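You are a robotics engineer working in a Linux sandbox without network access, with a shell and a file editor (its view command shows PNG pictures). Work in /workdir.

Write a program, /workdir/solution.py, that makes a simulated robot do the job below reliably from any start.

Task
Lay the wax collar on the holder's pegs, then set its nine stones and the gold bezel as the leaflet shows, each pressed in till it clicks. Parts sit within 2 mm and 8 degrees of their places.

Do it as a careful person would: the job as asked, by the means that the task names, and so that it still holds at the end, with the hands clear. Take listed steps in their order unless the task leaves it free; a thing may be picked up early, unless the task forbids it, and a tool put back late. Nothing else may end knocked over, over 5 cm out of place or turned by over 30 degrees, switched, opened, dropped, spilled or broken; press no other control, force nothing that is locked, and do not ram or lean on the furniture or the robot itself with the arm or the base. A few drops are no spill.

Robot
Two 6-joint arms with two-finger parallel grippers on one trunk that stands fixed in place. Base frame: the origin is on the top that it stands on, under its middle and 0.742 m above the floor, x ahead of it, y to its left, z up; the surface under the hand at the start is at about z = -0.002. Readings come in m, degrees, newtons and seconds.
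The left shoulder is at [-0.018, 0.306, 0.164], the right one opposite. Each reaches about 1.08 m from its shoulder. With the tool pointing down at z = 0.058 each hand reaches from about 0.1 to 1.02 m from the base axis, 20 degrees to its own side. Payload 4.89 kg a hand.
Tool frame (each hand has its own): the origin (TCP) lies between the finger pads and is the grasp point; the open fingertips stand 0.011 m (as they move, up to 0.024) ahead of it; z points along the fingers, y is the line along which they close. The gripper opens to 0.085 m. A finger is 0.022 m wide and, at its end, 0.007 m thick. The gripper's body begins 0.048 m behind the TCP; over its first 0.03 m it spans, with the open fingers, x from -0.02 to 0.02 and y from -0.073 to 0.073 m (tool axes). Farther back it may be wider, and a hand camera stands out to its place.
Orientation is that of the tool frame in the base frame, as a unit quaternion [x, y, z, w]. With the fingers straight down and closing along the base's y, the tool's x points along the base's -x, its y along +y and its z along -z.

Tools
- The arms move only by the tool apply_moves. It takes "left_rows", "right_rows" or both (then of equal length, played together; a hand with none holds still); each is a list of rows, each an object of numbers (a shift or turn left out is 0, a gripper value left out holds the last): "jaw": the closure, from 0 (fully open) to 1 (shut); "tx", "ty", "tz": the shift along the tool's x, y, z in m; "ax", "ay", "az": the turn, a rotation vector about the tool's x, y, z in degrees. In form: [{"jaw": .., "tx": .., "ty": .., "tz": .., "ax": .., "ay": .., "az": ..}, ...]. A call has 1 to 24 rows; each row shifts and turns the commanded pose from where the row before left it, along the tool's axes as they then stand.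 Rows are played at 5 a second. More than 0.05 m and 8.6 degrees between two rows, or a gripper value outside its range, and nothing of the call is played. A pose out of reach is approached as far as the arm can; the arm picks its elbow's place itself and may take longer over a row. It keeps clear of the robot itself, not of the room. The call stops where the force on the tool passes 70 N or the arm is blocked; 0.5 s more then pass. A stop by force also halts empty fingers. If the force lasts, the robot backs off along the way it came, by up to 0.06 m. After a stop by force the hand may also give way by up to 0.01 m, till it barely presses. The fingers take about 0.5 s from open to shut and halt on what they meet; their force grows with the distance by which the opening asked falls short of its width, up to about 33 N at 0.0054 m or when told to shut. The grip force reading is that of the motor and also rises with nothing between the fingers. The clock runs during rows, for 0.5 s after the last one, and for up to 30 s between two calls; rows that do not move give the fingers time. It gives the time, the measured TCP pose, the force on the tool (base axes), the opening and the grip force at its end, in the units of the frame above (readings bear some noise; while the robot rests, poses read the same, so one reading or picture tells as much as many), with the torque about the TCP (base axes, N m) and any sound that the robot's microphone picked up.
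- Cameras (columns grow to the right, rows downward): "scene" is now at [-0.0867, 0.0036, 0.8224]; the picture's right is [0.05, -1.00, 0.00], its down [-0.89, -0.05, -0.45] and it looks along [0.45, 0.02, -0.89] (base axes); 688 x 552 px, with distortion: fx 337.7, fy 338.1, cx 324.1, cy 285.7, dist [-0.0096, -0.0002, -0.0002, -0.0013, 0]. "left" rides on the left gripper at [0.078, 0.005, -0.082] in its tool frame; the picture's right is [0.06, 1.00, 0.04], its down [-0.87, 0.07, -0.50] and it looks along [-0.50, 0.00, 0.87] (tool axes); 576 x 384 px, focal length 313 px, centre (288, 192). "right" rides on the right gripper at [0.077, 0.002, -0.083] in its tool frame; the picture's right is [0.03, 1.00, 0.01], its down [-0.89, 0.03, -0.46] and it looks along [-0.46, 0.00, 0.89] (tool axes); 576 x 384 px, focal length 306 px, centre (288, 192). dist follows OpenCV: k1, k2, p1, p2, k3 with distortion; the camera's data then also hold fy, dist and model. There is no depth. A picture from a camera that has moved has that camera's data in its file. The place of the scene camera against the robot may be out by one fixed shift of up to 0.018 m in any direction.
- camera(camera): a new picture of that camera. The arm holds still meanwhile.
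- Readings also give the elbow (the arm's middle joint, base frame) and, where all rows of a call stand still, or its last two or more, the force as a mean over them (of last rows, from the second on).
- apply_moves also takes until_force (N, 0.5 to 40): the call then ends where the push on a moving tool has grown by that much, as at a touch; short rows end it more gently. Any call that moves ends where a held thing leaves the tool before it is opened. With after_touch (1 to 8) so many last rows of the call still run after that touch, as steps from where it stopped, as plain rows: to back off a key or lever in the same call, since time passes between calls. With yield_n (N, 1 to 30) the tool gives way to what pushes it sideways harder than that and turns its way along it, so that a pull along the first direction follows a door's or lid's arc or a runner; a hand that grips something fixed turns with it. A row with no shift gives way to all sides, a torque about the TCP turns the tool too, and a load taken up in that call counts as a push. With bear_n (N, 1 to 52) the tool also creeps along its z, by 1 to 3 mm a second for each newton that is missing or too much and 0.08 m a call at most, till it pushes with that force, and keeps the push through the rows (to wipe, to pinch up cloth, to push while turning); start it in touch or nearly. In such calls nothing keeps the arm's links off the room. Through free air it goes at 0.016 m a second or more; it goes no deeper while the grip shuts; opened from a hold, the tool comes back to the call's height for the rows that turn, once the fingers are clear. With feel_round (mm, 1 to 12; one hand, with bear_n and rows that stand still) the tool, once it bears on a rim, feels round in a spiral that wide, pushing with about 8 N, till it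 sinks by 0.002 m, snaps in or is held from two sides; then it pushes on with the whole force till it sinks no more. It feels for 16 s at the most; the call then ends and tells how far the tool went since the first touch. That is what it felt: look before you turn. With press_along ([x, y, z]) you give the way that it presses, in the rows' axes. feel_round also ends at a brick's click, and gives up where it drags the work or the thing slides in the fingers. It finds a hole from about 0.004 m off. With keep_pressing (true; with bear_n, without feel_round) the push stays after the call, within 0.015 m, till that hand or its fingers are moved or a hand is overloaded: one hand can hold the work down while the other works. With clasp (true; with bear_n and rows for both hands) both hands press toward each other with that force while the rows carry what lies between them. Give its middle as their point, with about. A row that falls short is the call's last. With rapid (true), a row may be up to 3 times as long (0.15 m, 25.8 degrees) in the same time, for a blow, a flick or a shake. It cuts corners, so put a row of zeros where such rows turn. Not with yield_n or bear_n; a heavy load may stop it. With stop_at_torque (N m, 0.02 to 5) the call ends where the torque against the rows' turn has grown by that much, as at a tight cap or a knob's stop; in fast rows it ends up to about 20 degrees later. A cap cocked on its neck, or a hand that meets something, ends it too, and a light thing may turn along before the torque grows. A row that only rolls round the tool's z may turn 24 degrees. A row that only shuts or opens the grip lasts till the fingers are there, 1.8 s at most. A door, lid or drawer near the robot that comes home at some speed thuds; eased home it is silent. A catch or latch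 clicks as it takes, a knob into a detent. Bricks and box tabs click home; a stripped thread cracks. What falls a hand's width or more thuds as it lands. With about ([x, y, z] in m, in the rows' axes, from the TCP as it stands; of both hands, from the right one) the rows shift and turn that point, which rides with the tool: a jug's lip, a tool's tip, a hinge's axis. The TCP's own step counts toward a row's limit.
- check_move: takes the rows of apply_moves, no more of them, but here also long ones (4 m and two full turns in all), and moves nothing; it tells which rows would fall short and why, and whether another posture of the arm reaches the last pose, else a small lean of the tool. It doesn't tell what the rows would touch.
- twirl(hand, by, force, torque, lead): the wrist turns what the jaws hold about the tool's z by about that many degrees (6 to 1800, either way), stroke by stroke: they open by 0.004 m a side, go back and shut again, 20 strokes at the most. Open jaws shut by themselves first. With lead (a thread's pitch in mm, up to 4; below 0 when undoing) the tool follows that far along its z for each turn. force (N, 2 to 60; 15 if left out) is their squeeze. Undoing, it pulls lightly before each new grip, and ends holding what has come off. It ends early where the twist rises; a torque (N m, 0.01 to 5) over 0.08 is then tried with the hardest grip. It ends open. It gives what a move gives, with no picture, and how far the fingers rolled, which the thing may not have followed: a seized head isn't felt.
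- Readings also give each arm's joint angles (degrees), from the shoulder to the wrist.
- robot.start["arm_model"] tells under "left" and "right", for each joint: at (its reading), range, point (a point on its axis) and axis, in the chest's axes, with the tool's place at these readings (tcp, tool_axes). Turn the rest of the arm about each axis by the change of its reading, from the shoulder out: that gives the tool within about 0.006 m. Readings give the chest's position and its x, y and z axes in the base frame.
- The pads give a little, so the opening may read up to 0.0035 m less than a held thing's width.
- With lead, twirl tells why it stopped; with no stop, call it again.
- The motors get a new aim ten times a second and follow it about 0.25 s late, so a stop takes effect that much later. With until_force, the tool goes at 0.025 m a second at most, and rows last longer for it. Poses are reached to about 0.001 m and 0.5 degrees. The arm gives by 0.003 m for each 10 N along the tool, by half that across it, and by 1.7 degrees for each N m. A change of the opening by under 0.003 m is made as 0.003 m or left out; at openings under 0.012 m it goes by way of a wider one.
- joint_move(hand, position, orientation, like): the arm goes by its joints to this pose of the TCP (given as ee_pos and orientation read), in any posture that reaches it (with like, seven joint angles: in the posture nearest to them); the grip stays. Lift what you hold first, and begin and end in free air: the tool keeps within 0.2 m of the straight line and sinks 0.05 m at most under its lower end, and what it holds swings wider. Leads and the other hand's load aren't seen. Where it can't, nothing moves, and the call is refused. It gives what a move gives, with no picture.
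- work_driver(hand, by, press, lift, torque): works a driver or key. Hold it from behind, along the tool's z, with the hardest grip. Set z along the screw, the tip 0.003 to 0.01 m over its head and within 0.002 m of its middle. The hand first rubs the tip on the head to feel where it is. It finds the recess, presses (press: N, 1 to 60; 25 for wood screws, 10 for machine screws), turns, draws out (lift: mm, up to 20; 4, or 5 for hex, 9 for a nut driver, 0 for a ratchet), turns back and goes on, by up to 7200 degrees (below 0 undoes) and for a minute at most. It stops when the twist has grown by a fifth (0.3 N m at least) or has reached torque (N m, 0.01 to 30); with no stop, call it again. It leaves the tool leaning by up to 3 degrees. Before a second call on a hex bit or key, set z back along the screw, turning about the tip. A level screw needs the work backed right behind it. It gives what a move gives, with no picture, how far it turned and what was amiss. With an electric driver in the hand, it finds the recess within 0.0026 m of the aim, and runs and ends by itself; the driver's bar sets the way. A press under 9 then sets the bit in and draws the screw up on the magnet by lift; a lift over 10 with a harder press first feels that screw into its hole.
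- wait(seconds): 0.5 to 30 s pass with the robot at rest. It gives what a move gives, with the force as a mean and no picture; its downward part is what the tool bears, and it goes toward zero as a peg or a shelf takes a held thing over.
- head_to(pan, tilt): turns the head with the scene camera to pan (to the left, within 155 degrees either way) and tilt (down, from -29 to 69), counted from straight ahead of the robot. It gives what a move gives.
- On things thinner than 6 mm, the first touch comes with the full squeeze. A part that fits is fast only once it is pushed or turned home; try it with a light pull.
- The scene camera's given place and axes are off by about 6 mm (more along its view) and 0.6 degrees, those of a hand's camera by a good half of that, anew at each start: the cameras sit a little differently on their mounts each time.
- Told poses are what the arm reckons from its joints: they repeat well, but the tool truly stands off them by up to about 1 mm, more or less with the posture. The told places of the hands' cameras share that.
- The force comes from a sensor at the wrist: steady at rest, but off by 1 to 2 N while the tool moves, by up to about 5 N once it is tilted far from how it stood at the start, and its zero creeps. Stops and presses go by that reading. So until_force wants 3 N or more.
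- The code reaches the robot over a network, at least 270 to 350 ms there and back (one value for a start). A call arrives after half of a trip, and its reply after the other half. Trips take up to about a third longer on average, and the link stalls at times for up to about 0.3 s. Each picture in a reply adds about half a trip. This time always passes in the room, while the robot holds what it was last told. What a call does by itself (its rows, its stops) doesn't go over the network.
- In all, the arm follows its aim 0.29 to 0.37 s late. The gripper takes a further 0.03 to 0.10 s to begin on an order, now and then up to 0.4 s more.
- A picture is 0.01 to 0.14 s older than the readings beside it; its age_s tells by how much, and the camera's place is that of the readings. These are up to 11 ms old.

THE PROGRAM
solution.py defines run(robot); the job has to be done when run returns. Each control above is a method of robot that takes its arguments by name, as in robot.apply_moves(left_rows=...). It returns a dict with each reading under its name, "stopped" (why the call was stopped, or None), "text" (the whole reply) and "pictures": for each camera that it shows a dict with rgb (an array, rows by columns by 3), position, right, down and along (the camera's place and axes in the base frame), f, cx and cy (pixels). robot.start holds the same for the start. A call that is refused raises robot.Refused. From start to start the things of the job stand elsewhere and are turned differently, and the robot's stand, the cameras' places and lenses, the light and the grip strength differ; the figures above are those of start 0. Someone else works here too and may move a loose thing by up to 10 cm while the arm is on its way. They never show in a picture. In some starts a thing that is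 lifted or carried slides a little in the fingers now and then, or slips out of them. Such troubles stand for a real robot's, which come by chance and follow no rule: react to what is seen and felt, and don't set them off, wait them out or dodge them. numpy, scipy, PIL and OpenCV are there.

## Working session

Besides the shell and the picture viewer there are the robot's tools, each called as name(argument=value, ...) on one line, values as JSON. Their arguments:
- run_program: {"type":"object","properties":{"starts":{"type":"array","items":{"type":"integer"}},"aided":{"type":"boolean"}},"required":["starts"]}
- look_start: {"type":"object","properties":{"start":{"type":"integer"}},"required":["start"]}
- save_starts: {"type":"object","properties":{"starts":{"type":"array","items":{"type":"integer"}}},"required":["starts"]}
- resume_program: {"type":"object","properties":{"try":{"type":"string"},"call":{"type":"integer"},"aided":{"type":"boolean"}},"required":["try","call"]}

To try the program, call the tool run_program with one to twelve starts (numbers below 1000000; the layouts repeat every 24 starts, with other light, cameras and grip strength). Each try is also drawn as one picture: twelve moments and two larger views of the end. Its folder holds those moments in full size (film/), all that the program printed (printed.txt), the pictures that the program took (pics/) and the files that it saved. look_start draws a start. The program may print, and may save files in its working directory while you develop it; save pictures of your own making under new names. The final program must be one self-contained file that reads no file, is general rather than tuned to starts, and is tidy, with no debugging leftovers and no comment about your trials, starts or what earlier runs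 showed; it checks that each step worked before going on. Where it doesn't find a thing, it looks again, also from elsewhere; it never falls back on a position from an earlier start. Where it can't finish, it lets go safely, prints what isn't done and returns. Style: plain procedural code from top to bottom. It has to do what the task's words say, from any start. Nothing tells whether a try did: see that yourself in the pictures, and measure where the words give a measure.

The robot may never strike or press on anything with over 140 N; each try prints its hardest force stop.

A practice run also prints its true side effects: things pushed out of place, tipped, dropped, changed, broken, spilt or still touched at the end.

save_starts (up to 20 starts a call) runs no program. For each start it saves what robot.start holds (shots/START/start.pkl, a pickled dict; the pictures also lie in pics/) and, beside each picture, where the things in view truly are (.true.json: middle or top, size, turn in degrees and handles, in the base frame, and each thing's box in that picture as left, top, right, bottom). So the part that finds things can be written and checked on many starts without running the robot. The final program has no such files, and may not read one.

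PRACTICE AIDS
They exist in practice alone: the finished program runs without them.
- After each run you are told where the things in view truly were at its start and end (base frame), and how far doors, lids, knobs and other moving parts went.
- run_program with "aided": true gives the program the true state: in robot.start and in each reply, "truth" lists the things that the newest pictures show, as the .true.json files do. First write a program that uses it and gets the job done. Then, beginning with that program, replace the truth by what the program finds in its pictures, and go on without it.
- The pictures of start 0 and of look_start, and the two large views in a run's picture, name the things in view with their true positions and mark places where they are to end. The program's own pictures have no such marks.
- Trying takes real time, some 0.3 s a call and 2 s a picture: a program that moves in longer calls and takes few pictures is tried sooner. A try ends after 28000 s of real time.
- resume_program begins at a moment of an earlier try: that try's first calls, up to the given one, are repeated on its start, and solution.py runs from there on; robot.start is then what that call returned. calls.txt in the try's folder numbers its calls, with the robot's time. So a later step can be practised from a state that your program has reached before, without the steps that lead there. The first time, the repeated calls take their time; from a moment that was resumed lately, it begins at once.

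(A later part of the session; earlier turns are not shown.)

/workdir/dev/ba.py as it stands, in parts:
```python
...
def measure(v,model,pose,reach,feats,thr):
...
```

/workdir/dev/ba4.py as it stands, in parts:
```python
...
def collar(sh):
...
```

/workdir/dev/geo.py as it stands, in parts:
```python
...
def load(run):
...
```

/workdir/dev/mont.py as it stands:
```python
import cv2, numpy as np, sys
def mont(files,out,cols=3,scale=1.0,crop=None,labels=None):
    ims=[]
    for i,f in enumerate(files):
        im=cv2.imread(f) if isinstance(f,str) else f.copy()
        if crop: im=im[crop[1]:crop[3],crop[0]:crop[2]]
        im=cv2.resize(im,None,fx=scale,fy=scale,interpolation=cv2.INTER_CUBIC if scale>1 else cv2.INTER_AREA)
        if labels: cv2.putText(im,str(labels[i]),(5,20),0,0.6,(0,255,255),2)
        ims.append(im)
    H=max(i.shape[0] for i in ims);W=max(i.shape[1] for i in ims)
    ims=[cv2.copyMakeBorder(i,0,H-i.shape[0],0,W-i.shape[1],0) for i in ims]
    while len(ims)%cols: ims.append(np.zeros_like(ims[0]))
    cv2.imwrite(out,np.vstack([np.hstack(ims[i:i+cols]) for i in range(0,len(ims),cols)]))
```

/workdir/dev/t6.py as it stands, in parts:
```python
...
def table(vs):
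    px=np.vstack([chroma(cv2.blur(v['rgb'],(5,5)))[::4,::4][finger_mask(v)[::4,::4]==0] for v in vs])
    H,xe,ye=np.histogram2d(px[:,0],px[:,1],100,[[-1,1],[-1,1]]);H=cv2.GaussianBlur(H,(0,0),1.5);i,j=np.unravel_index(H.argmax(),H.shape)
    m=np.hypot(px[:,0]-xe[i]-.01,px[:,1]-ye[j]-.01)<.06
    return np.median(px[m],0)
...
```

```bash
mkdir -p /workdir/src && cd /workdir/src && cat > 1_head.py <<'E'
"""Lays the wax collar on the holder's pegs, then sets its nine stones and the gold bezel.

Lengths are in mm and angles in degrees. A pose is a 4 x 4 matrix in the base frame.
One hand works at a time, while the other is parked high up.
"""
import cv2
import numpy as np
from scipy import ndimage
from scipy.spatial.transform import Rotation

# The robot. The left arm is the mirror image of the right one.
SIDE = {'left': -1, 'right': 1}
OTHER = {'left': 'right', 'right': 'left'}
HUB = np.array([60.0, -420.0, 164.0])
UPPER_ARM, FOREARM, WRIST_ASIDE, WRIST_OUT, HAND_LENGTH = 425.0, 392.0, 134.0, 100.0, 242.0
PARKED = np.array([60.0, 180.0, 690.0, 0.0, 0.0, 60.0])
FULL_OPENING = 85.3
UP = np.array([0.0, 0.0, 1.0])
CARRY_HEIGHT = 90.0
ARMS_KEEP_WITHIN_Y = 580.0

# The work at its usual size; all of it is scaled together by the size that the holder is seen to have.
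# Holder and collar have their origin at the arc's centre, on their top face, and y toward the open side.
ARC_RADIUS = 88.5
BED_INNER, BED_OUTER, BED_ANGLE, BED_HEIGHT = 78.4, 98.45, 86.0, 10.5
BOARD_MIDDLE, BOARD_HALF, BOARD_HEIGHT, BOARD_ROUNDING = np.array([0, -53.4]), np.array([111.6, 62.8]), 16.8, 3.0
PEGS = np.array([[-87.43, -13.7, 0.0], [87.43, -13.7, 0.0]])
COLLAR_THICKNESS, COLLAR_ANGLE, EYELET_RADIUS = 3.9, 75.0, 6.8

# A part has its origin under its middle. 'repeat' is the turn after which it looks the same (0: round).
PARTS = {
    'large oval stone': dict(half=(9.0, 12.3), wall=7.8, dome=3.8, repeat=180, hue=(0.39, -0.73)),
    'gold bezel': dict(half=(14.05, 17.3), wall=7.2, dome=0.0, repeat=180, hue=(0.10, -0.60)),
    'square stone': dict(half=(6.8, 6.8), wall=7.3, dome=3.0, repeat=90, hue=(0.83, 0.07)),
    'small oval stone': dict(half=(5.85, 8.15), wall=7.7, dome=2.6, repeat=180, hue=(0.35, 0.65)),
    'round stone': dict(half=(6.3, 6.3), wall=7.7, dome=2.7, repeat=0, hue=(-0.63, 0.30)),
    'small round stone': dict(half=(5.4, 5.4), wall=7.7, dome=2.5, repeat=0, hue=None),
}

# The leaflet's steps: each part, and the angle of its seat along the collar.
STEPS = [('large oval stone', 0.0), ('gold bezel', 0.0),
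         ('square stone', 20.2), ('square stone', -20.2),
         ('small oval stone', 37.45), ('small oval stone', -37.45),
         ('round stone', 53.7), ('round stone', -53.7),
         ('small round stone', 68.8), ('small round stone', -68.8)]

BODY = {}   # the robot, its last reading, and for each hand its aim, load and camera corrections
ROOM = {}   # what has been seen at this start


# ---------------------------------------------------------------- geometry

def turn(x=0.0, y=0.0, z=0.0):
    """The rotation matrix of a rotation vector."""
    return cv2.Rodrigues(np.radians([x, y, z]))[0]


def pose(place=(0, 0, 0), axes=np.eye(3)):
    result = np.eye(4)
    result[:3, :3], result[:3, 3] = axes, place
    return result


def step_pose(step):
    """The pose made of a shift and a rotation vector."""
    return pose(step[:3], turn(*step[3:6]))


def inverse(frame):
    return pose(-frame[:3, 3] @ frame[:3, :3], frame[:3, :3].T)


def step_between(first, second):
    """The shift and the rotation vector that lead from one pose to another, in the axes of the first."""
    change = inverse(first) @ second
    return np.r_[change[:3, 3], Rotation.from_matrix(change[:3, :3]).as_rotvec(degrees=True)]


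def apply(frame, points):
    return np.asarray(points, float) @ frame[:3, :3].T + frame[:3, 3]


def raised(frame, by):
    return pose(by * UP) @ frame


def pointing_down(yaw, pitch=0.0):
    """Tool axes. At yaw 0 the camera is on the robot's side; pitch leans the wrist away from the camera."""
    return turn(z=yaw) @ np.diag([-1.0, 1.0, -1.0]) @ turn(y=pitch)


def yaw_of(frame):
    return np.degrees(np.arctan2(-frame[0, 1], frame[1, 1]))


def tilt_of(frame):
    return np.degrees(np.arccos(np.clip(frame[2, 2], -1, 1)))


def wrapped(angle, period=360.0):
    return (angle + period / 2) % period - period / 2


def length(vectors):
    return np.linalg.norm(vectors, axis=-1)


def unit(vectors):
    return vectors / np.maximum(length(vectors), 1e-9)[..., None]


def radial(angles):
    """The outward directions at these angles along the arc of holder or collar."""
    angles = np.radians(angles)
    return np.stack([np.sin(angles), -np.cos(angles), 0 * angles], axis=-1)


def straight(first, second, stride=40.0, twist=7.5):
    """The poses along a straight way, without the first."""
    step = step_between(first, second)
    count = int(max(length(step[:3]) / stride, length(step[3:]) / twist)) + 1
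    return [first @ step_pose(step * (k + 1) / count) for k in range(count)]


E
cat > 2_arm.py <<'E'
# ---------------------------------------------------------------- where the arms fit

def mirrored(hand, frame):
    flip = np.diag([1.0, SIDE[hand], 1.0, 1.0])
    return flip @ frame @ flip


def posture_of(hand, tool):
    """A tool pose as the arm's swing, the tool's reach and height, and the three angles of the wrist."""
    tool = mirrored(hand, tool)
    x, y, _ = tool[:3, 3] - HAND_LENGTH * tool[:3, 2] - HUB
    swing = np.degrees(np.arctan2(y, x) - np.arcsin(min(1.0, WRIST_ASIDE / np.hypot(x, y))))
    axes = turn(z=-swing) @ tool[:3, :3] @ pointing_down(0)
    nod, lean = np.degrees([np.arctan2(axes[0, 2], axes[2, 2]), np.arcsin(-axes[1, 2])])
    roll = -np.degrees(np.arctan2(axes[1, 0], axes[1, 1]))
    return np.array([swing, (tool[:3, 3] - HUB) @ turn(z=swing)[:, 0], tool[2, 3], nod, lean, roll])


def tool_of(hand, posture):
    swing, reach, height, nod, lean, roll = posture
    axes = turn(y=nod) @ turn(x=lean) @ pointing_down(-roll)
    place = (reach, WRIST_ASIDE + HAND_LENGTH * axes[1, 2], height - HUB[2])
    return mirrored(hand, pose(HUB, turn(z=swing)) @ pose(place, axes))


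def fingertip(opening):
    """How far the fingertips stand ahead of the tool's origin."""
    return 24.0 - 13.0 * (max(opening, 0.0) / 85.0) ** 2.5


def finger_boxes(opening, grow=0.0):
    """Boxes that hold the fingers, each as points on its edges in the tool frame."""
    inner, tip = opening / 2, fingertip(opening)
    sizes = ((11, inner + 7.5, -30, tip), (11, inner + 15, -50, tip - 17),
             (14, inner + 30, -60, tip - 38), (20, 63 + opening / 8.5, -70, tip - 60))
    return [np.array([[x * (half + grow), sign * y, z] for x in (-1, 0, 1)
                      for y in (inner - grow, outer + grow) for z in (back, front + grow)])
            for sign in (1, -1) for half, outer, back, front in sizes]


def balls_along(*links):
    """Rows of x, y, z and radius that fill links given as start, end, radius and count."""
    return np.vstack([np.c_[np.linspace(start, end, count), np.full(count, radius)]
                      for start, end, radius, count in links])


POLE = balls_along(((0, 0, 10), (0, 0, 40), 50, 2), ((0, 0, 85), (40, 0, 85), 28, 3),
                   ((0, 0, 100), (-120, 0, 760), 28, 20), ((-110, -50, 830), (-110, 50, 830), 50, 3))
HAND = balls_along(((0, 0, -90), (0, 0, -140), 42, 3), ((50, 0, -92), (84, 0, -92), 24, 2))


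def arm_balls(hand, tool):
    """Balls that fill the arm up to the elbow, and from there on; None if the pose is out of reach."""
    swing, _, _, nod, _, roll = posture_of(hand, tool)
    out, aside, _ = turn(z=swing).T
    same = mirrored(hand, tool)
    knuckle = same[:3, 3] - HAND_LENGTH * same[:3, 2]
    wrist = knuckle - WRIST_OUT * turn(z=swing) @ turn(y=nod)[:, 0]
    reach, rise = (wrist - HUB) @ out, wrist[2] - HUB[2]
    span = np.hypot(reach, rise)
    if not 135 < span < UPPER_ARM + FOREARM - 4 or abs(roll) > 171 or (knuckle - HUB) @ out < 120:
        return None
    lift = np.arctan2(reach, rise) - np.arccos((span ** 2 + UPPER_ARM ** 2 - FOREARM ** 2) / (2 * span * UPPER_ARM))
    elbow = HUB + UPPER_ARM * (np.sin(lift) * out + np.cos(lift) * UP)
    upper = balls_along((HUB - 150 * UP, HUB, 60, 5), (HUB + 38 * aside, HUB + 158 * aside, 60, 4),
                        (HUB + 138 * aside, elbow + 138 * aside, 50, 11), (elbow + 27 * aside, elbow + 147 * aside, 55, 4))
    lower = balls_along((elbow + 7 * aside, wrist - 127 * aside, 38, 10), (wrist - 140 * aside, wrist, 40, 5),
                        (wrist, knuckle, 40, 4), (knuckle, knuckle + 70 * same[:3, 2], 40, 3))
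    flip = (1, SIDE[hand], 1, 1)
    return upper * flip, np.vstack([lower * flip, np.c_[apply(tool, HAND[:, :3]), HAND[:, 3]]])


def gap_between(first, second):
    return (length(first[:, None, :3] - second[:, :3]) - first[:, 3:] - second[:, 3]).min()


def body_gap(hand, tool, fingers, others):
    """How near the arm comes to itself and to the balls of the rest of the robot."""
    balls = arm_balls(hand, tool)
    if balls is None:
        return -np.inf
    upper, lower = balls
    lower = np.vstack([lower, np.c_[apply(tool, fingers), np.zeros(len(fingers))]])
    return min(gap_between(lower[10:], upper), gap_between(np.vstack([upper, lower]), others))


def rest_of_body(hand):
    """The balls of the head's pole and of the other arm, parked."""
    return np.vstack([POLE, *arm_balls(OTHER[hand], tool_of(OTHER[hand], PARKED))])


def box_distance(outside):
    """The distance from a box, given how far points lie outside each pair of its faces."""
    outside = np.stack(outside, axis=-1)
    return length(np.maximum(outside, 0)) + np.minimum(outside.max(axis=-1), 0)


def leaflet_distance(points):
    """The leaflet is a tent; its frame lies at the middle of its near foot, with x pointing into it."""
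    x, y, z = np.moveaxis(apply(inverse(ROOM['leaflet']), points), -1, 0)
    ridge = 0.23 * ROOM['leaflet width']
    slope = (np.abs(x - ridge) - ridge) * np.sin(np.radians(70)) + z * np.cos(np.radians(70))
    return box_distance([np.maximum(slope, z - min(2.8 * ridge, 300)), np.abs(y) - ROOM['leaflet width'] / 2])


def holder_distance(points, hand='right'):
    x, y, z = np.moveaxis(apply(inverse(ROOM['holder'][hand]), points) / ROOM['scale'], -1, 0)
    board = box_distance([np.abs(x) - BOARD_HALF[0], np.abs(y - BOARD_MIDDLE[1]) - BOARD_HALF[1], z + BED_HEIGHT])
    bed = box_distance([np.abs(np.hypot(x, y) - ARC_RADIUS) - 10 + y / 11, y + 5, z - COLLAR_THICKNESS])
    return np.minimum(board, bed) * ROOM['scale']


def room_distance(points, hand='right'):
    """How far points lie from the things that stand on the table."""
    distance = leaflet_distance(points)
    if 'holder' in ROOM:
        distance = np.minimum(distance, holder_distance(points, hand))
    if 'clutter' in ROOM:
        above = points[..., 2] - ROOM['table'] - 130
        distance = np.minimum(distance, box_distance([map_value(ROOM['clutter'], points), above]))
    return distance


def room_gap(hand, tool, fingers):
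    """How near the arm, with these points in its tool frame, comes to the things round it."""
    balls = np.vstack([*arm_balls(hand, tool), np.c_[apply(tool, fingers), np.zeros(len(fingers))]])
    wall = ARMS_KEEP_WITHIN_Y - balls[:, 1]
    return (np.minimum(room_distance(balls[:, :3], hand), wall) - balls[:, 3]).min()


E
cat > ../dev/k1.py <<'E'
import pickle,time
exec(open('../src/1_head.py').read()+open('../src/2_arm.py').read())
np.set_printoptions(suppress=True,linewidth=200,precision=1)
for tag,c,r,st in pickle.load(open('../runs/005_start0/log.pkl','rb'))[3:60:4]:
    if c=='scene':continue
    T=pose(np.array(st[c+'_ee_pos'])*1e3,Rotation.from_quat(st[c+'_orientation']).as_matrix())
    q=posture_of(c,T);b=arm_balls(c,T)
    print(c,q,st[c+'_joint angles'],abs(tool_of(c,q)-T).max().round(5),b[0][19],np.array(st[c+'_elbow'])*1e3)
f=np.vstack(finger_boxes(30));o=rest_of_body(c)
t=time.time();[body_gap(c,T,f,o) for i in range(100)];print((time.time()-t)*10,'ms')
print(tool_of('left',PARKED),np.vstack(arm_balls('left',tool_of('left',PARKED)))[[8,20,23,33]])
E
cd ../dev && python k1.py
```

```text
left [-44.7 248.6 121.9  -0.1  -0.6 -44.7] [-44.8, -28.6, 0.0, 144.9, 116.4, 90.5, -44.8] 0.0 [ 12.8 178.9 537.2  50. ] [-80.1 271.1 536.9]
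right [-44.8 246.8 119.4   0.3  -0.2 -44.8] [-44.9, -28.5, 0.0, 145.1, 116.3, 90.1, -44.9] 0.0 [  13.7 -179.7  537.8   50. ] [ -79.1 -272.   538.2]
left [ 33.1 479.8 173.7  21.2  13.5  30.6] [33.2, 14.7, 0.0, 97.1, 90.7, 76.6, 30.6] 0.0 [ 74.8 245.6 575.1  50. ] [145.9 354.9 575.1]
left [ 26.8 412.  117.   -0.8  22.   28.7] [26.8, 0.9, 0.0, 128.6, 130.1, 68.0, 28.6] 0.0 [  3.3 294.  589.   50. ] [ 63.1 411.1 589.1]
left [ 25.9 382.2 153.1 -12.   22.1 118.5] [25.8, -10.8, 0.0, 136.6, 137.7, 67.8, 118.3] 0.0 [-72.  330.6 581.4  50. ] [-15.1 448.  582.1]
left [ 44.  466.6 134.3  -0.4  -0.  -65.8] [44.0, 4.7, 0.0, 118.0, 123.2, 90.1, -65.8] 0.0 [-10.5 296.2 587.5  50. ] [ 80.  390.9 588. ]
left [ 41.7 480.8  39.1  -0.4  -0.1  42.1] [41.7, 16.1, 0.0, 122.1, 138.5, 90.1, 42.1] 0.0 [ 55.9 238.8 572.4  50. ] [142.9 336.  571.9]
right [ 53.6 470.8 118.6 -12.1 -16.1  51.9] [53.6, 4.5, 0.0, 127.6, 144.1, 106.0, 51.9] 0.0 [ -31.3 -311.3  587.7   50. ] [  74.2 -389.   588.2]
right [ 43.2 457.6 138.7   0.1   0.1 143. ] [43.2, 3.4, 0.0, 118.5, 121.9, 89.9, 143.0] 0.0 [ -15.9 -302.   588.2   50. ] [  74.1 -397.9  588. ]
right [ 54.9 535.  154.   20.9 -13.9 -32.4] [54.9, 22.4, 0.0, 89.7, 91.3, 103.9, -32.5] 0.0 [  40.2 -208.   556.9   50. ] [ 147.1 -283.   557.1]
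right [ 41.7 449.6 223.8   0.2   0.3 -48.2] [41.6, -3.0, 0.0, 111.1, 108.0, 89.6, -48.3] 0.0 [ -48.  -331.3  588.4   50. ] [  38.9 -429.   588.2]
right [ 56.3 632.6  82.9  11.5  16.3  54.7] [56.3, 33.8, 0.0, 84.7, 107.0, 73.7, 54.7] 0.0 [  76.1 -146.7  517.2   50. ] [ 185.1 -219.   517. ]
right [ 57.9 637.1  85.7  10.3  13.6  49.3] [57.9, 33.4, 0.0, 84.5, 107.6, 76.4, 49.2] 0.0 [  67.8 -148.1  518.5   50. ] [ 178.9 -218.   519. ]
right [ 57.9 637.1  85.7  10.3  13.6  49.3] [57.9, 33.4, 0.0, 84.5, 107.6, 76.4, 49.2] 0.0 [  67.8 -148.1  518.5   50. ] [ 178.9 -218.   519. ]
right [ 57.9 637.1  85.7  10.3  13.6  49.3] [57.9, 33.4, 0.0, 84.5, 107.6, 76.4, 49.2] 0.0 [  67.8 -148.1  518.5   50. ] [ 178.9 -218.   519. ]
0.7031106948852539 ms
[[ -1.   -0.    0.   34. ]
 [  0.    1.    0.  197.1]
 [  0.    0.   -1.  690. ]
 [  0.    0.    0.    1. ]] [[ -76.8  341.   164.    60. ]
 [  -8.8  485.2  579.2   55. ]
 [-112.7  425.2  579.2   55. ]
 [  93.9  347.2  932.    38. ]]
```

```bash
cd /workdir/src && cat > 4_see.py <<'E'
# ---------------------------------------------------------------- pictures

def view_of(hand, picture, tool, opening, other_tool):
    """A picture with its camera, its colours as log ratios, and a mask of where the robot isn't in it."""
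    axes = np.array([picture[name] for name in ('right', 'down', 'along')]).T
    rgb = np.asarray(picture['rgb'], np.float32)
    logs = np.log(cv2.GaussianBlur(rgb, (0, 0), 1.0) + 6)
    view = dict(hand=hand, rgb=rgb, tool=tool, f=picture['f'], centre=np.array([picture['cx'], picture['cy']]) - 0.5,
                told=pose(np.array(picture['position']) * 1000, Rotation.from_matrix(axes).as_matrix()),
                tint=np.dstack([logs[..., 0] - logs[..., 1], logs[..., 2] - logs[..., 1], logs.mean(axis=2)]),
                free=np.ones(rgb.shape[:2], np.float32))
    for box in finger_boxes(opening, 1.5):
        cover(view['free'], view, apply(tool, box))
    upper, _ = arm_balls(hand, tool) or (POLE, None)
    for *place, radius in np.vstack([POLE, upper, *(arm_balls(OTHER[hand], other_tool) or ())]):
        cover(view['free'], view, place + 1.1 * radius * BALL)
    return view


BALL = unit(np.array([[x, y, z] for x in (-1, 0, 1) for y in (-1, 0, 1) for z in (-1, 0, 1)], float))


def camera_of(view):
    return view['told'] @ BODY['mount'][view['hand']]


def pixels(view, seen):
    """Where points that are given in the camera's frame lie in the picture."""
    return np.clip(seen[..., :2] / np.maximum(seen[..., 2:], 1e-3) * view['f'] + view['centre'], -9999, 9999)


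def project(view, points):
    return pixels(view, apply(inverse(camera_of(view)), points))


def sample(image, places):
    """The image at these pixel places; zero outside it."""
    grid = np.asarray(places, np.float32).reshape(len(places), -1, 2)
    return cv2.remap(image, grid, None, cv2.INTER_LINEAR).reshape(places.shape[:-1] + image.shape[2:])


def cover(mask, view, points):
    """Blanks in a mask what the hull of these points hides."""
    seen = apply(inverse(camera_of(view)), points)
    if seen[:, 2].min() > 5:
        cv2.fillConvexPoly(mask, cv2.convexHull(np.rint(pixels(view, seen)).astype(np.int32)), 0)


def learn_table_tint(views):
    """The commonest colour is the table's. It serves as the white balance of the camera."""
    tints = np.vstack([view['tint'][::4, ::4][view['free'][::4, ::4] > 0] for view in views])
    counts, edges, _ = np.histogram2d(tints[:, 0], tints[:, 1], 100, [[-1, 1], [-1, 1]])
    peak = np.unravel_index(cv2.GaussianBlur(counts, (0, 0), 1.5).argmax(), counts.shape)
    return np.median(tints[length(tints[:, :2] - edges[list(peak)] - 0.01) < 0.06], axis=0)


TABLE_HUE = np.array([-0.18, 0.09])


def colours_at(view, points):
    """Hue (log of red and of blue over green; grey is zero), log brightness against the table, and what is seen."""
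    places = project(view, points)
    tint = sample(view['tint'], places) - BODY['table tint'][view['hand']]
    return tint[..., :2] + TABLE_HUE, tint[..., 2], sample(view['free'], places) > 0.99


def behind_leaflet(view, points):
    """Which of these points the leaflet hides."""
    eye = camera_of(view)[:3, 3]
    corners = np.array([[x, y, z] for x, z in ((-0.005, 0), (0.23, 0.66), (0.47, 0)) for y in (-0.51, 0.51)])
    corners = apply(ROOM['leaflet'], corners * ROOM['leaflet width'])
    level = points[..., 2].mean()
    shadow = eye + (corners - eye) * (eye[2] - level) / np.maximum(eye[2] - corners[:, 2:], 10)
    outline = cv2.convexHull(shadow[:, :2].astype(np.float32))[:, 0]
    inward = (np.roll(outline, -1, axis=0) - outline) @ [[0, 1], [-1, 0]]
    return (points[..., :2] @ inward.T > (outline * inward).sum(axis=1)).all(axis=-1)


def likeness(hue, wanted, strictness=1.5):
    """From 0 for grey and other colours to 1 for the wanted colour."""
    along = hue @ wanted
    across = hue @ (-wanted[1], wanted[0])
    return np.clip((along - strictness * np.abs(across)) / np.dot(wanted, wanted), 0, 1)


def looks_bare(hue, light):
    """The table's blue, or the dark grey of the flat plates on it."""
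    return (length(hue - TABLE_HUE) < 0.12) | ((length(hue - TABLE_HUE / 3) < 0.17) & (light < -0.3))


def looks_white(hue, light):
    return (length(hue - (0.03, -0.05)) < 0.17) & (light > 0.0)


# ---------------------------------------------------------------- the map of the table

MAP_CELL = 3.0
MAP = np.dstack(np.meshgrid(np.arange(-90, 810, MAP_CELL), np.arange(-720, 720, MAP_CELL), [0.0], indexing='ij'))


def map_value(values, points):
    cells = np.rint((points[..., :2] - MAP[0, 0, :2]) / MAP_CELL).astype(int)
    cells = np.clip(cells, 0, np.array(values.shape) - 1)
    return values[cells[..., 0], cells[..., 1]]


def mosaic(views, height, measure, leaflet_hides=True):
    """The mean over the views of measure(hue, light), on the map at this height over the table."""
    points = MAP + (ROOM['table'] + height) * UP
    total = count = 0
    for view in views:
        hue, light, seen = colours_at(view, points)
        if leaflet_hides:
            seen &= ~behind_leaflet(view, points)
        total, count = total + measure(hue, light) * seen, count + seen
    return (total / np.maximum(count, 1)).astype(np.float32)


def best_match(values, outside, radius, yaws, height):
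    """Finds a shape on the map, given the distance of points from it. Gives its contrast and its pose."""
    steps = np.arange(-radius // MAP_CELL, 1 - (-radius // MAP_CELL)) * MAP_CELL
    patch = np.dstack(np.meshgrid(steps, steps, [0.0], indexing='ij'))
    best = (-np.inf, None)
    for yaw in yaws:
        distance = outside(patch @ turn(z=yaw))
        inner, rim = distance < 0, (distance > 0) & (distance < 12)
        scores = cv2.filter2D(values, -1, inner / inner.sum() - rim / rim.sum(), borderType=cv2.BORDER_CONSTANT)
        cell = np.unravel_index(scores.argmax(), scores.shape)
        if scores[cell] > best[0]:
            best = (scores[cell], pose(MAP[cell] + (ROOM['table'] + height) * UP, turn(z=yaw)))
    return best


def find_leaflet(views):
    """Finds the leaflet by the long white edge of its near foot."""
    def outside(points):
        return np.where((np.abs(points[..., 1]) < 170) & (points[..., 0] < 9), -points[..., 0], np.inf)

    paper = mosaic(views, 0, looks_white, leaflet_hides=False)
    contrast, foot = best_match(paper, outside, 180, np.arange(-40, 40.5, 1.0), 0)
    if contrast < 0.4:
        return False
    along = np.arange(-400, 401)
    white = map_value(cv2.dilate(paper, np.ones((3, 1))), apply(foot, [(5, y, 0) for y in along])) > 0.5
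    runs, _ = ndimage.label(ndimage.binary_closing(white, np.ones(25)) | (np.abs(along) < 150))
    ends = along[runs == runs[400]][[0, -1]]
    ROOM['leaflet'], ROOM['leaflet width'] = foot @ pose((-1, ends.mean(), 0)), np.ptp(ends) + 6.0
    return True


def spot_holder(views):
    """The holder's rough pose: the wooden board, turned so that its reddish bed lies right."""
    def outside(points):
        return box_distance([np.abs(points[..., k]) - BOARD_HALF[k] * ROOM['scale'] for k in (0, 1)])

    top = BOARD_HEIGHT + BED_HEIGHT
    wood = mosaic(views, BOARD_HEIGHT, lambda hue, _: likeness(hue, (0.25, -0.35), 0.5))
    contrast, middle = best_match(wood, outside, 150, np.arange(0, 180, 3.0), top)
    red = mosaic(views, top, lambda hue, _: hue[..., 0])
    bed = ARC_RADIUS * ROOM['scale'] * radial(np.linspace(-80, 80, 40))
    ways = [middle @ pose(axes=turn(z=yaw)) @ pose((0, -BOARD_MIDDLE[1] * ROOM['scale'], 0)) for yaw in (0, 180)]
    return max(ways, key=lambda way: map_value(red, apply(way, bed)).mean()) if contrast > 0.5 else None


def collar_half_width(angles):
    share = (np.asarray(angles) / COLLAR_ANGLE) ** 2
    return 18.3 - 11.7 * share + 2.0 * share ** 2


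def spot_collar(views, height=16):
    """The collar's rough pose, from its green crescent."""
    def outside(points):
        x, y = points[..., 0] / ROOM['scale'], points[..., 1] / ROOM['scale'] - 55
        angle = np.abs(np.degrees(np.arctan2(x, -y)))
        across = np.abs(np.hypot(x, y) - ARC_RADIUS) - collar_half_width(np.minimum(angle, 85))
        return np.maximum(across, 1.5 * (angle - 85))

    green = mosaic(views, height, lambda hue, _: likeness(hue, (-0.45, -0.22), 0.8))
    contrast, middle = best_match(green, outside, 120, np.arange(0, 360, 3.0), height)
    return middle @ pose((0, 55 * ROOM['scale'], 0)) if contrast > 0.3 else None


def map_clutter(views):
    """Maps the distance from whatever else is bulky: what hides the table in nearly all views."""
    bulky = mosaic(views, 0, lambda hue, light: ~looks_bare(hue, light)) > 0.7
    bulky &= holder_distance(MAP + ROOM['table'] * UP) > 10
    for hand in SIDE:
        bulky &= length(MAP[..., :2] - HUB[:2] * (1, SIDE[hand])) > 140
    disc = cv2.getStructuringElement(cv2.MORPH_ELLIPSE, (19, 19))
    bulky = cv2.morphologyEx((bulky & (length(MAP) > 100)).astype(np.uint8), cv2.MORPH_OPEN, disc) > 0
    bulky[-1] = True
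    ROOM['clutter'] = (ndimage.distance_transform_edt(~bulky) - ndimage.distance_transform_edt(bulky)) * MAP_CELL


E
cat > ../dev/lib.py <<'E'
import pickle,time,glob,sys,os,json
for _f in sorted(glob.glob('/workdir/src/[0-9]_*.py')): exec(compile(open(_f).read(),_f,'exec'))
np.set_printoptions(suppress=True,linewidth=220,precision=2)
sys.path.insert(0,'/workdir/dev')
from mont import mont
def tl(st,c): return pose(np.array(st[c+'_ee_pos'])*1e3,Rotation.from_quat(st[c+'_orientation']).as_matrix())
def reset():
    BODY.clear();ROOM.clear()
    BODY.update({'mount':{h:np.eye(4) for h in SIDE},'table tint':{}});ROOM.update(table=-4.,scale=1.03)
def oldviews(run):
    V=[]
    for tag,c,r,st in pickle.load(open(f'/workdir/runs/{run}/log.pkl','rb')):
        if tag=='start' or c=='scene': continue
        v=view_of(c,r['pictures'][c],tl(st,c),st[c+'_opening']*1e3,tl(st,OTHER[c]));v['tag']=tag;v['truth']=r.get('truth');V.append(v)
    return V
def runname(s): return f'006_start{s}' if s<12 else f'007_start{s}'
def survey_of(s):
    reset();V=oldviews(runname(s))[:8]
    for h in SIDE: BODY['table tint'][h]=learn_table_tint([v for v in V if v['hand']==h])
    return V
def truths(s):
    T={}
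    for tag,c,r,st in pickle.load(open(f'/workdir/runs/{runname(s)}/log.pkl','rb')):
        for t in r.get('truth',[]): T[t['name']+str(t['centre'])]=t
    return list(T.values())
def bgr(v): return v['rgb'][...,::-1].astype(np.uint8).copy()
def cell(p): return tuple(((np.array(p)[:2]-MAP[0,0,:2])/MAP_CELL).round().astype(int)[::-1].tolist())
E
cat > ../dev/m1.py <<'E'
from lib import *
ims=[];out={}
for s in range(24):
    V=survey_of(s);t=time.time();ok=find_leaflet(V);H=spot_holder(V);C=spot_collar(V);ROOM['holder']={h:H for h in SIDE};map_clutter(V)
    T={x['name']:x for x in truths(s)};L=T.get('leaflet');c=T['wax collar model'];w=ROOM['leaflet width']
    print(s,'%.1fs'%(time.time()-t),ok,L and (apply(ROOM['leaflet'],(.23*w,0,0))[:2]-np.array(L['centre'][:2])*1e3,w-L['size'][0]*1e3,round(yaw_of(ROOM['leaflet'])-90-L['yaw'])),'H',H[:3,3],round(yaw_of(H)),'C',apply(C,(0,-58,0))[:2]-np.array(c['centre'][:2])*1e3,round(wrapped(yaw_of(C)-c['yaw'])))
    out[s]=dict(ROOM,collar=C)
    im=np.dstack([mosaic(V,0,lambda h,l:~looks_bare(h,l)),mosaic(V,0,looks_white,False),ROOM['clutter']<0]);im=(im*220).astype(np.uint8).copy()
    cv2.polylines(im,[np.array([cell(p) for p in apply(ROOM['leaflet'],np.array([(0,-.5,0),(0,.5,0),(.46,.5,0),(.46,-.5,0)])*w)])],True,(255,255,255))
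    ims.append(im[::-1,::-1])
pickle.dump(out,open('m1.pkl','wb'))
mont(ims,'../view/a.png',4,.8,labels=list(range(24)))
E
cd ../dev && python m1.py | sed 's/np.float64//g;s/array//g'
```

```text
0 2.3s True (([ 1.78, -3.71]), (0.0), 0) H [361.    9.   23.3] -90 C [ 2.65 -4.07] 0
1 2.3s True (([ 3.74, -1.03]), (6.0), 0) H [333.93 104.88  23.3 ] -87 C [-3.   6.1] -4
2 2.3s True (([ -4.7, -10. ]), (-20.0), -2) H [337.  132.   23.3] -90 C [-7.17  4.67] 0
3 2.3s True (([-24.41,  45.5 ]), (-118.0), -1) H [273.93   8.88  23.3 ] -87 C [-4.74  7.48] 1
4 2.3s True (([-2.4 ,  0.77]), (-1.0), 1) H [366.7   66.25  23.3 ] -96 C [-0.9 -3. ] 4
5 2.5s True None H [360.93  48.12  23.3 ] -93 C [-2.77 -0.45] -1
6 2.5s True (([ 285.02, -575.48]), (-64.0), 1) H [297.7   81.25  23.3 ] -96 C [3.15 5.05] -1
7 2.5s True (([-6.11,  7.35]), (-11.0), -2) H [294.7   75.25  23.3 ] -96 C [2.8  5.39] 2
8 2.5s True (([1.09, 0.54]), (4.0), -1) H [318.7   27.25  23.3 ] -96 C [-0.32 -5.72] 4
9 2.6s True (([-0.44,  0.47]), (0.0), 0) H [382.   -0.   23.3] -90 C [-4.67  2.21] 2
10 2.6s True (([1.95, 3.88]), (9.0), 0) H [327.93 150.12  23.3 ] -93 C [-5.33  2.21] 3
11 2.6s True (([  4.12, -12.27]), (-6.0), 1) H [354.93  14.88  23.3 ] -87 C [ 1.66 -2.86] 0
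12 2.3s True (([2.47, 2.43]), (4.0), 0) H [358.   -9.   23.3] -90 C [ 0.34 -4.14] -1
13 2.4s True (([-0.58, -2.36]), (3.0), 1) H [360.93  17.88  23.3 ] -87 C [-2.34  2.86] 0
14 2.6s True (([ 1.  , -5.19]), (14.0), 0) H [310.  105.   23.3] -90 C [-3.26  2.48] -2
15 2.5s True (([ -3.5 , -23.95]), (-31.0), 1) H [381.7  -84.25  23.3 ] -84 C [-3.2  -0.39] 2
16 2.6s True (([ 2.72, -1.16]), (11.0), 1) H [351.93  20.88  23.3 ] -87 C [-6.28  0.32] 3
17 2.4s True (([ 4.82, -4.2 ]), (2.0), -1) H [366.7   38.75  23.3 ] -84 C [2.17 4.68] 3
18 2.4s True (([-2.96,  1.31]), (-7.0), 0) H [318.93  42.12  23.3 ] -93 C [-4.35 -0.93] 0
19 2.5s True (([ -7.71, -32.6 ]), (-64.0), 0) H [330.93  11.88  23.3 ] -87 C [ 2.65 -2.07] 1
20 2.5s True (([-3.78, -1.17]), (1.0), 0) H [348.93  26.88  23.3 ] -87 C [ 0.32 -6.72] -4
21 2.5s True (([-10.25,  46.  ]), (-91.0), 0) H [378.93  63.12  23.3 ] -93 C [ 5.21 -0.91] -2
22 2.4s True (([ 0.9 , -1.69]), (-6.0), -1) H [390.7  -39.25  23.3 ] -84 C [ 4.66 -3.14] 2
23 2.4s True (([1.05, 0.49]), (2.0), 0) H [378.7   81.25  23.3 ] -96 C [ 2.66 -0.14] 1
```

View /workdir/view/a.png

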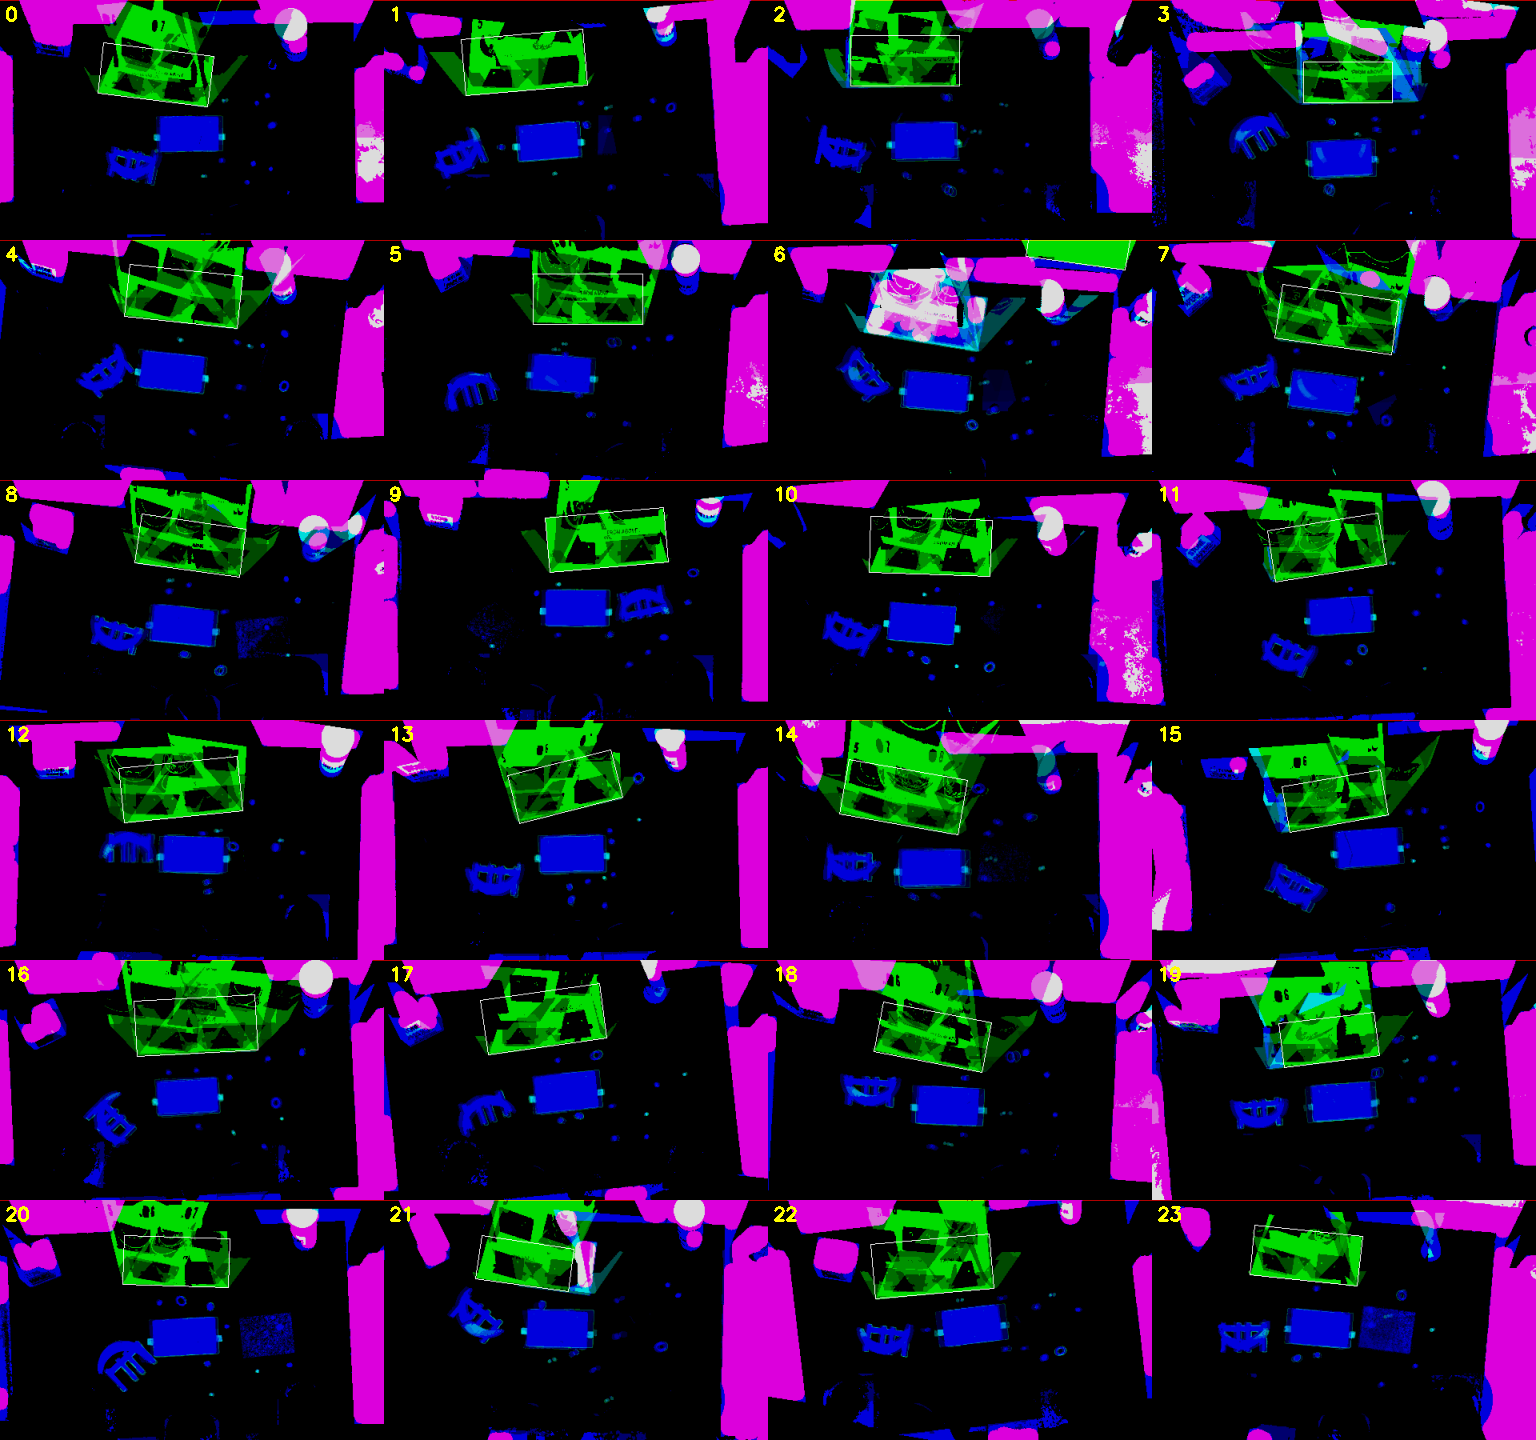

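```bash
cd /workdir/src && python - <<'E'
import re
s=open('4_see.py').read()
a=s.index('def mosaic(');b=s.index('def best_match')
s=s[:a]+'''def level(height):
    """The map's points at this height over the table."""
    return MAP + (ROOM['table'] + height) * UP


def mosaic(views, points, measure, leaflet_hides=True):
    """The mean of measure(hue, light) at these points, over the views that show them."""
    total = count = 0
    for view in views:
        hue, light, seen = colours_at(view, points)
        if leaflet_hides:
            seen &= ~behind_leaflet(view, points)
        total, count = total + measure(hue, light) * seen, count + seen
    return (total / np.maximum(count, 1)).astype(np.float32)


'''+s[b:]
a=s.index("    paper = mosaic");b=s.index('def spot_holder')
s=s[:a]+'''    def papery(hue, light):
        return 0.5 * looks_white(hue, light) + 0.5 * ~looks_bare(hue, light)

    contrast, foot = best_match(mosaic(views, level(0), papery, False), outside, 180, np.arange(-40.0, 41.0), 0)
    if contrast < 0.55:
        return False
    along = np.arange(-400, 401)
    face = np.array([[(z / 2.75, y, z) for y in along] for z in range(6, 60, 3)])
    white = np.sort(mosaic(views, apply(foot, face), papery, False), axis=0)[-4] > 0.6
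    runs, _ = ndimage.label(ndimage.binary_closing(white, np.ones(15)) | (np.abs(along) < 150))
    ends = along[runs == runs[400]][[0, -1]]
    ROOM['leaflet'], ROOM['leaflet width'] = foot @ pose((0, ends.mean(), 0)), np.ptp(ends) + 4.0
    return True


'''+s[b:]
s=s.replace("mosaic(views, BOARD_HEIGHT,","mosaic(views, level(BOARD_HEIGHT),").replace("mosaic(views, top,","mosaic(views, level(top),").replace("mosaic(views, height,","mosaic(views, level(height),")
a=s.index('def map_clutter')
s=s[:a]+'''def disc(diameter):
    return cv2.getStructuringElement(cv2.MORPH_ELLIPSE, (int(diameter) | 1,) * 2)


def map_clutter(views, collar):
    """Maps the distance from whatever else is bulky: from what hides a wide patch of table in most views."""
    bulky = mosaic(views, level(0), lambda hue, light: ~looks_bare(hue, light)) > 0.6
    bulky &= holder_distance(level(0)) > 25
    known = [(apply(collar, (0, -55, 0)), 130), ((0, 0), 100), (HUB, 140), (HUB * (1, -1, 1), 140)]
    for middle, radius in known:
        bulky &= length(MAP[..., :2] - middle[:2]) > radius
    bulky = cv2.morphologyEx(bulky.astype(np.uint8), cv2.MORPH_CLOSE, disc(40 / MAP_CELL))
    bulky = cv2.morphologyEx(bulky, cv2.MORPH_OPEN, disc(56 / MAP_CELL)) > 0
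    bulky[-1] = True
    ROOM['clutter'] = (ndimage.distance_transform_edt(~bulky) - ndimage.distance_transform_edt(bulky)) * MAP_CELL


'''
open('4_see.py','w').write(s)
s=open('../dev/m1.py').read()
s=s.replace('map_clutter(V)','map_clutter(V,C)').replace('mosaic(V,0,','mosaic(V,level(0),').replace("    ims.append","    for n,x in T.items():\n        if 'jar' in n or 'carton' in n: cv2.circle(im,cell(np.array(x['centre'])*1e3),int(x['size'][0]*500/3),(0,255,255))\n    ims.append").replace(",'H',H[:3,3],round(yaw_of(H)),'C',apply(C,(0,-58,0))[:2]-np.array(c['centre'][:2])*1e3,round(wrapped(yaw_of(C)-c['yaw'])))",")")
open('../dev/m1.py','w').write(s)
E
cd ../dev && python m1.py | sed 's/np.float64//g;s/array//g'
```

```text
0 2.7s True (([ 3.39, -4.41]), (3.0), 0)
1 2.6s True (([-12.07,  28.63]), (-53.0), 0)
2 2.6s True (([-3.24, 11.  ]), (-18.0), -2)
3 2.5s True (([-18.58,  53.  ]), (-97.0), -1)
4 2.6s True (([-0.03,  0.53]), (5.0), 1)
5 2.7s True None
6 2.6s True (([ 6.85, -1.04]), (16.0), -1)
7 2.7s True (([-0.82,  3.35]), (6.0), -2)
8 2.6s True (([-9.27, 36.9 ]), (-70.0), 0)
9 2.6s True (([-25.16,  49.  ]), (-93.0), 0)
10 2.6s True (([-11.07,  37.35]), (-57.0), 0)
11 2.6s True (([ 5.96, -2.83]), (6.0), 1)
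12 2.4s True (([ 3.74, -0.8 ]), (3.0), 0)
13 2.5s True (([3.47, 0.9 ]), (11.0), 0)
14 2.5s True (([ 1.68, -2.48]), (9.0), 0)
15 2.5s True (([ 4.5 , -1.94]), (11.0), 0)
16 2.5s True (([3.37, 1.36]), (8.0), 1)
17 2.5s True (([-33.71,  62.4 ]), (-128.0), 0)
18 2.4s True (([-11.79,  48.92]), (-91.0), 0)
19 2.4s True (([4.53, 1.62]), (1.0), 0)
20 2.4s True (([-2.82, -2.21]), (1.0), 0)
21 2.4s True (([ 6.21, -2.76]), (5.0), 0)
22 2.3s True (([2.37, 0.46]), (-2.0), -1)
23 2.4s True (([-11.33,  42.52]), (-75.0), 0)
```

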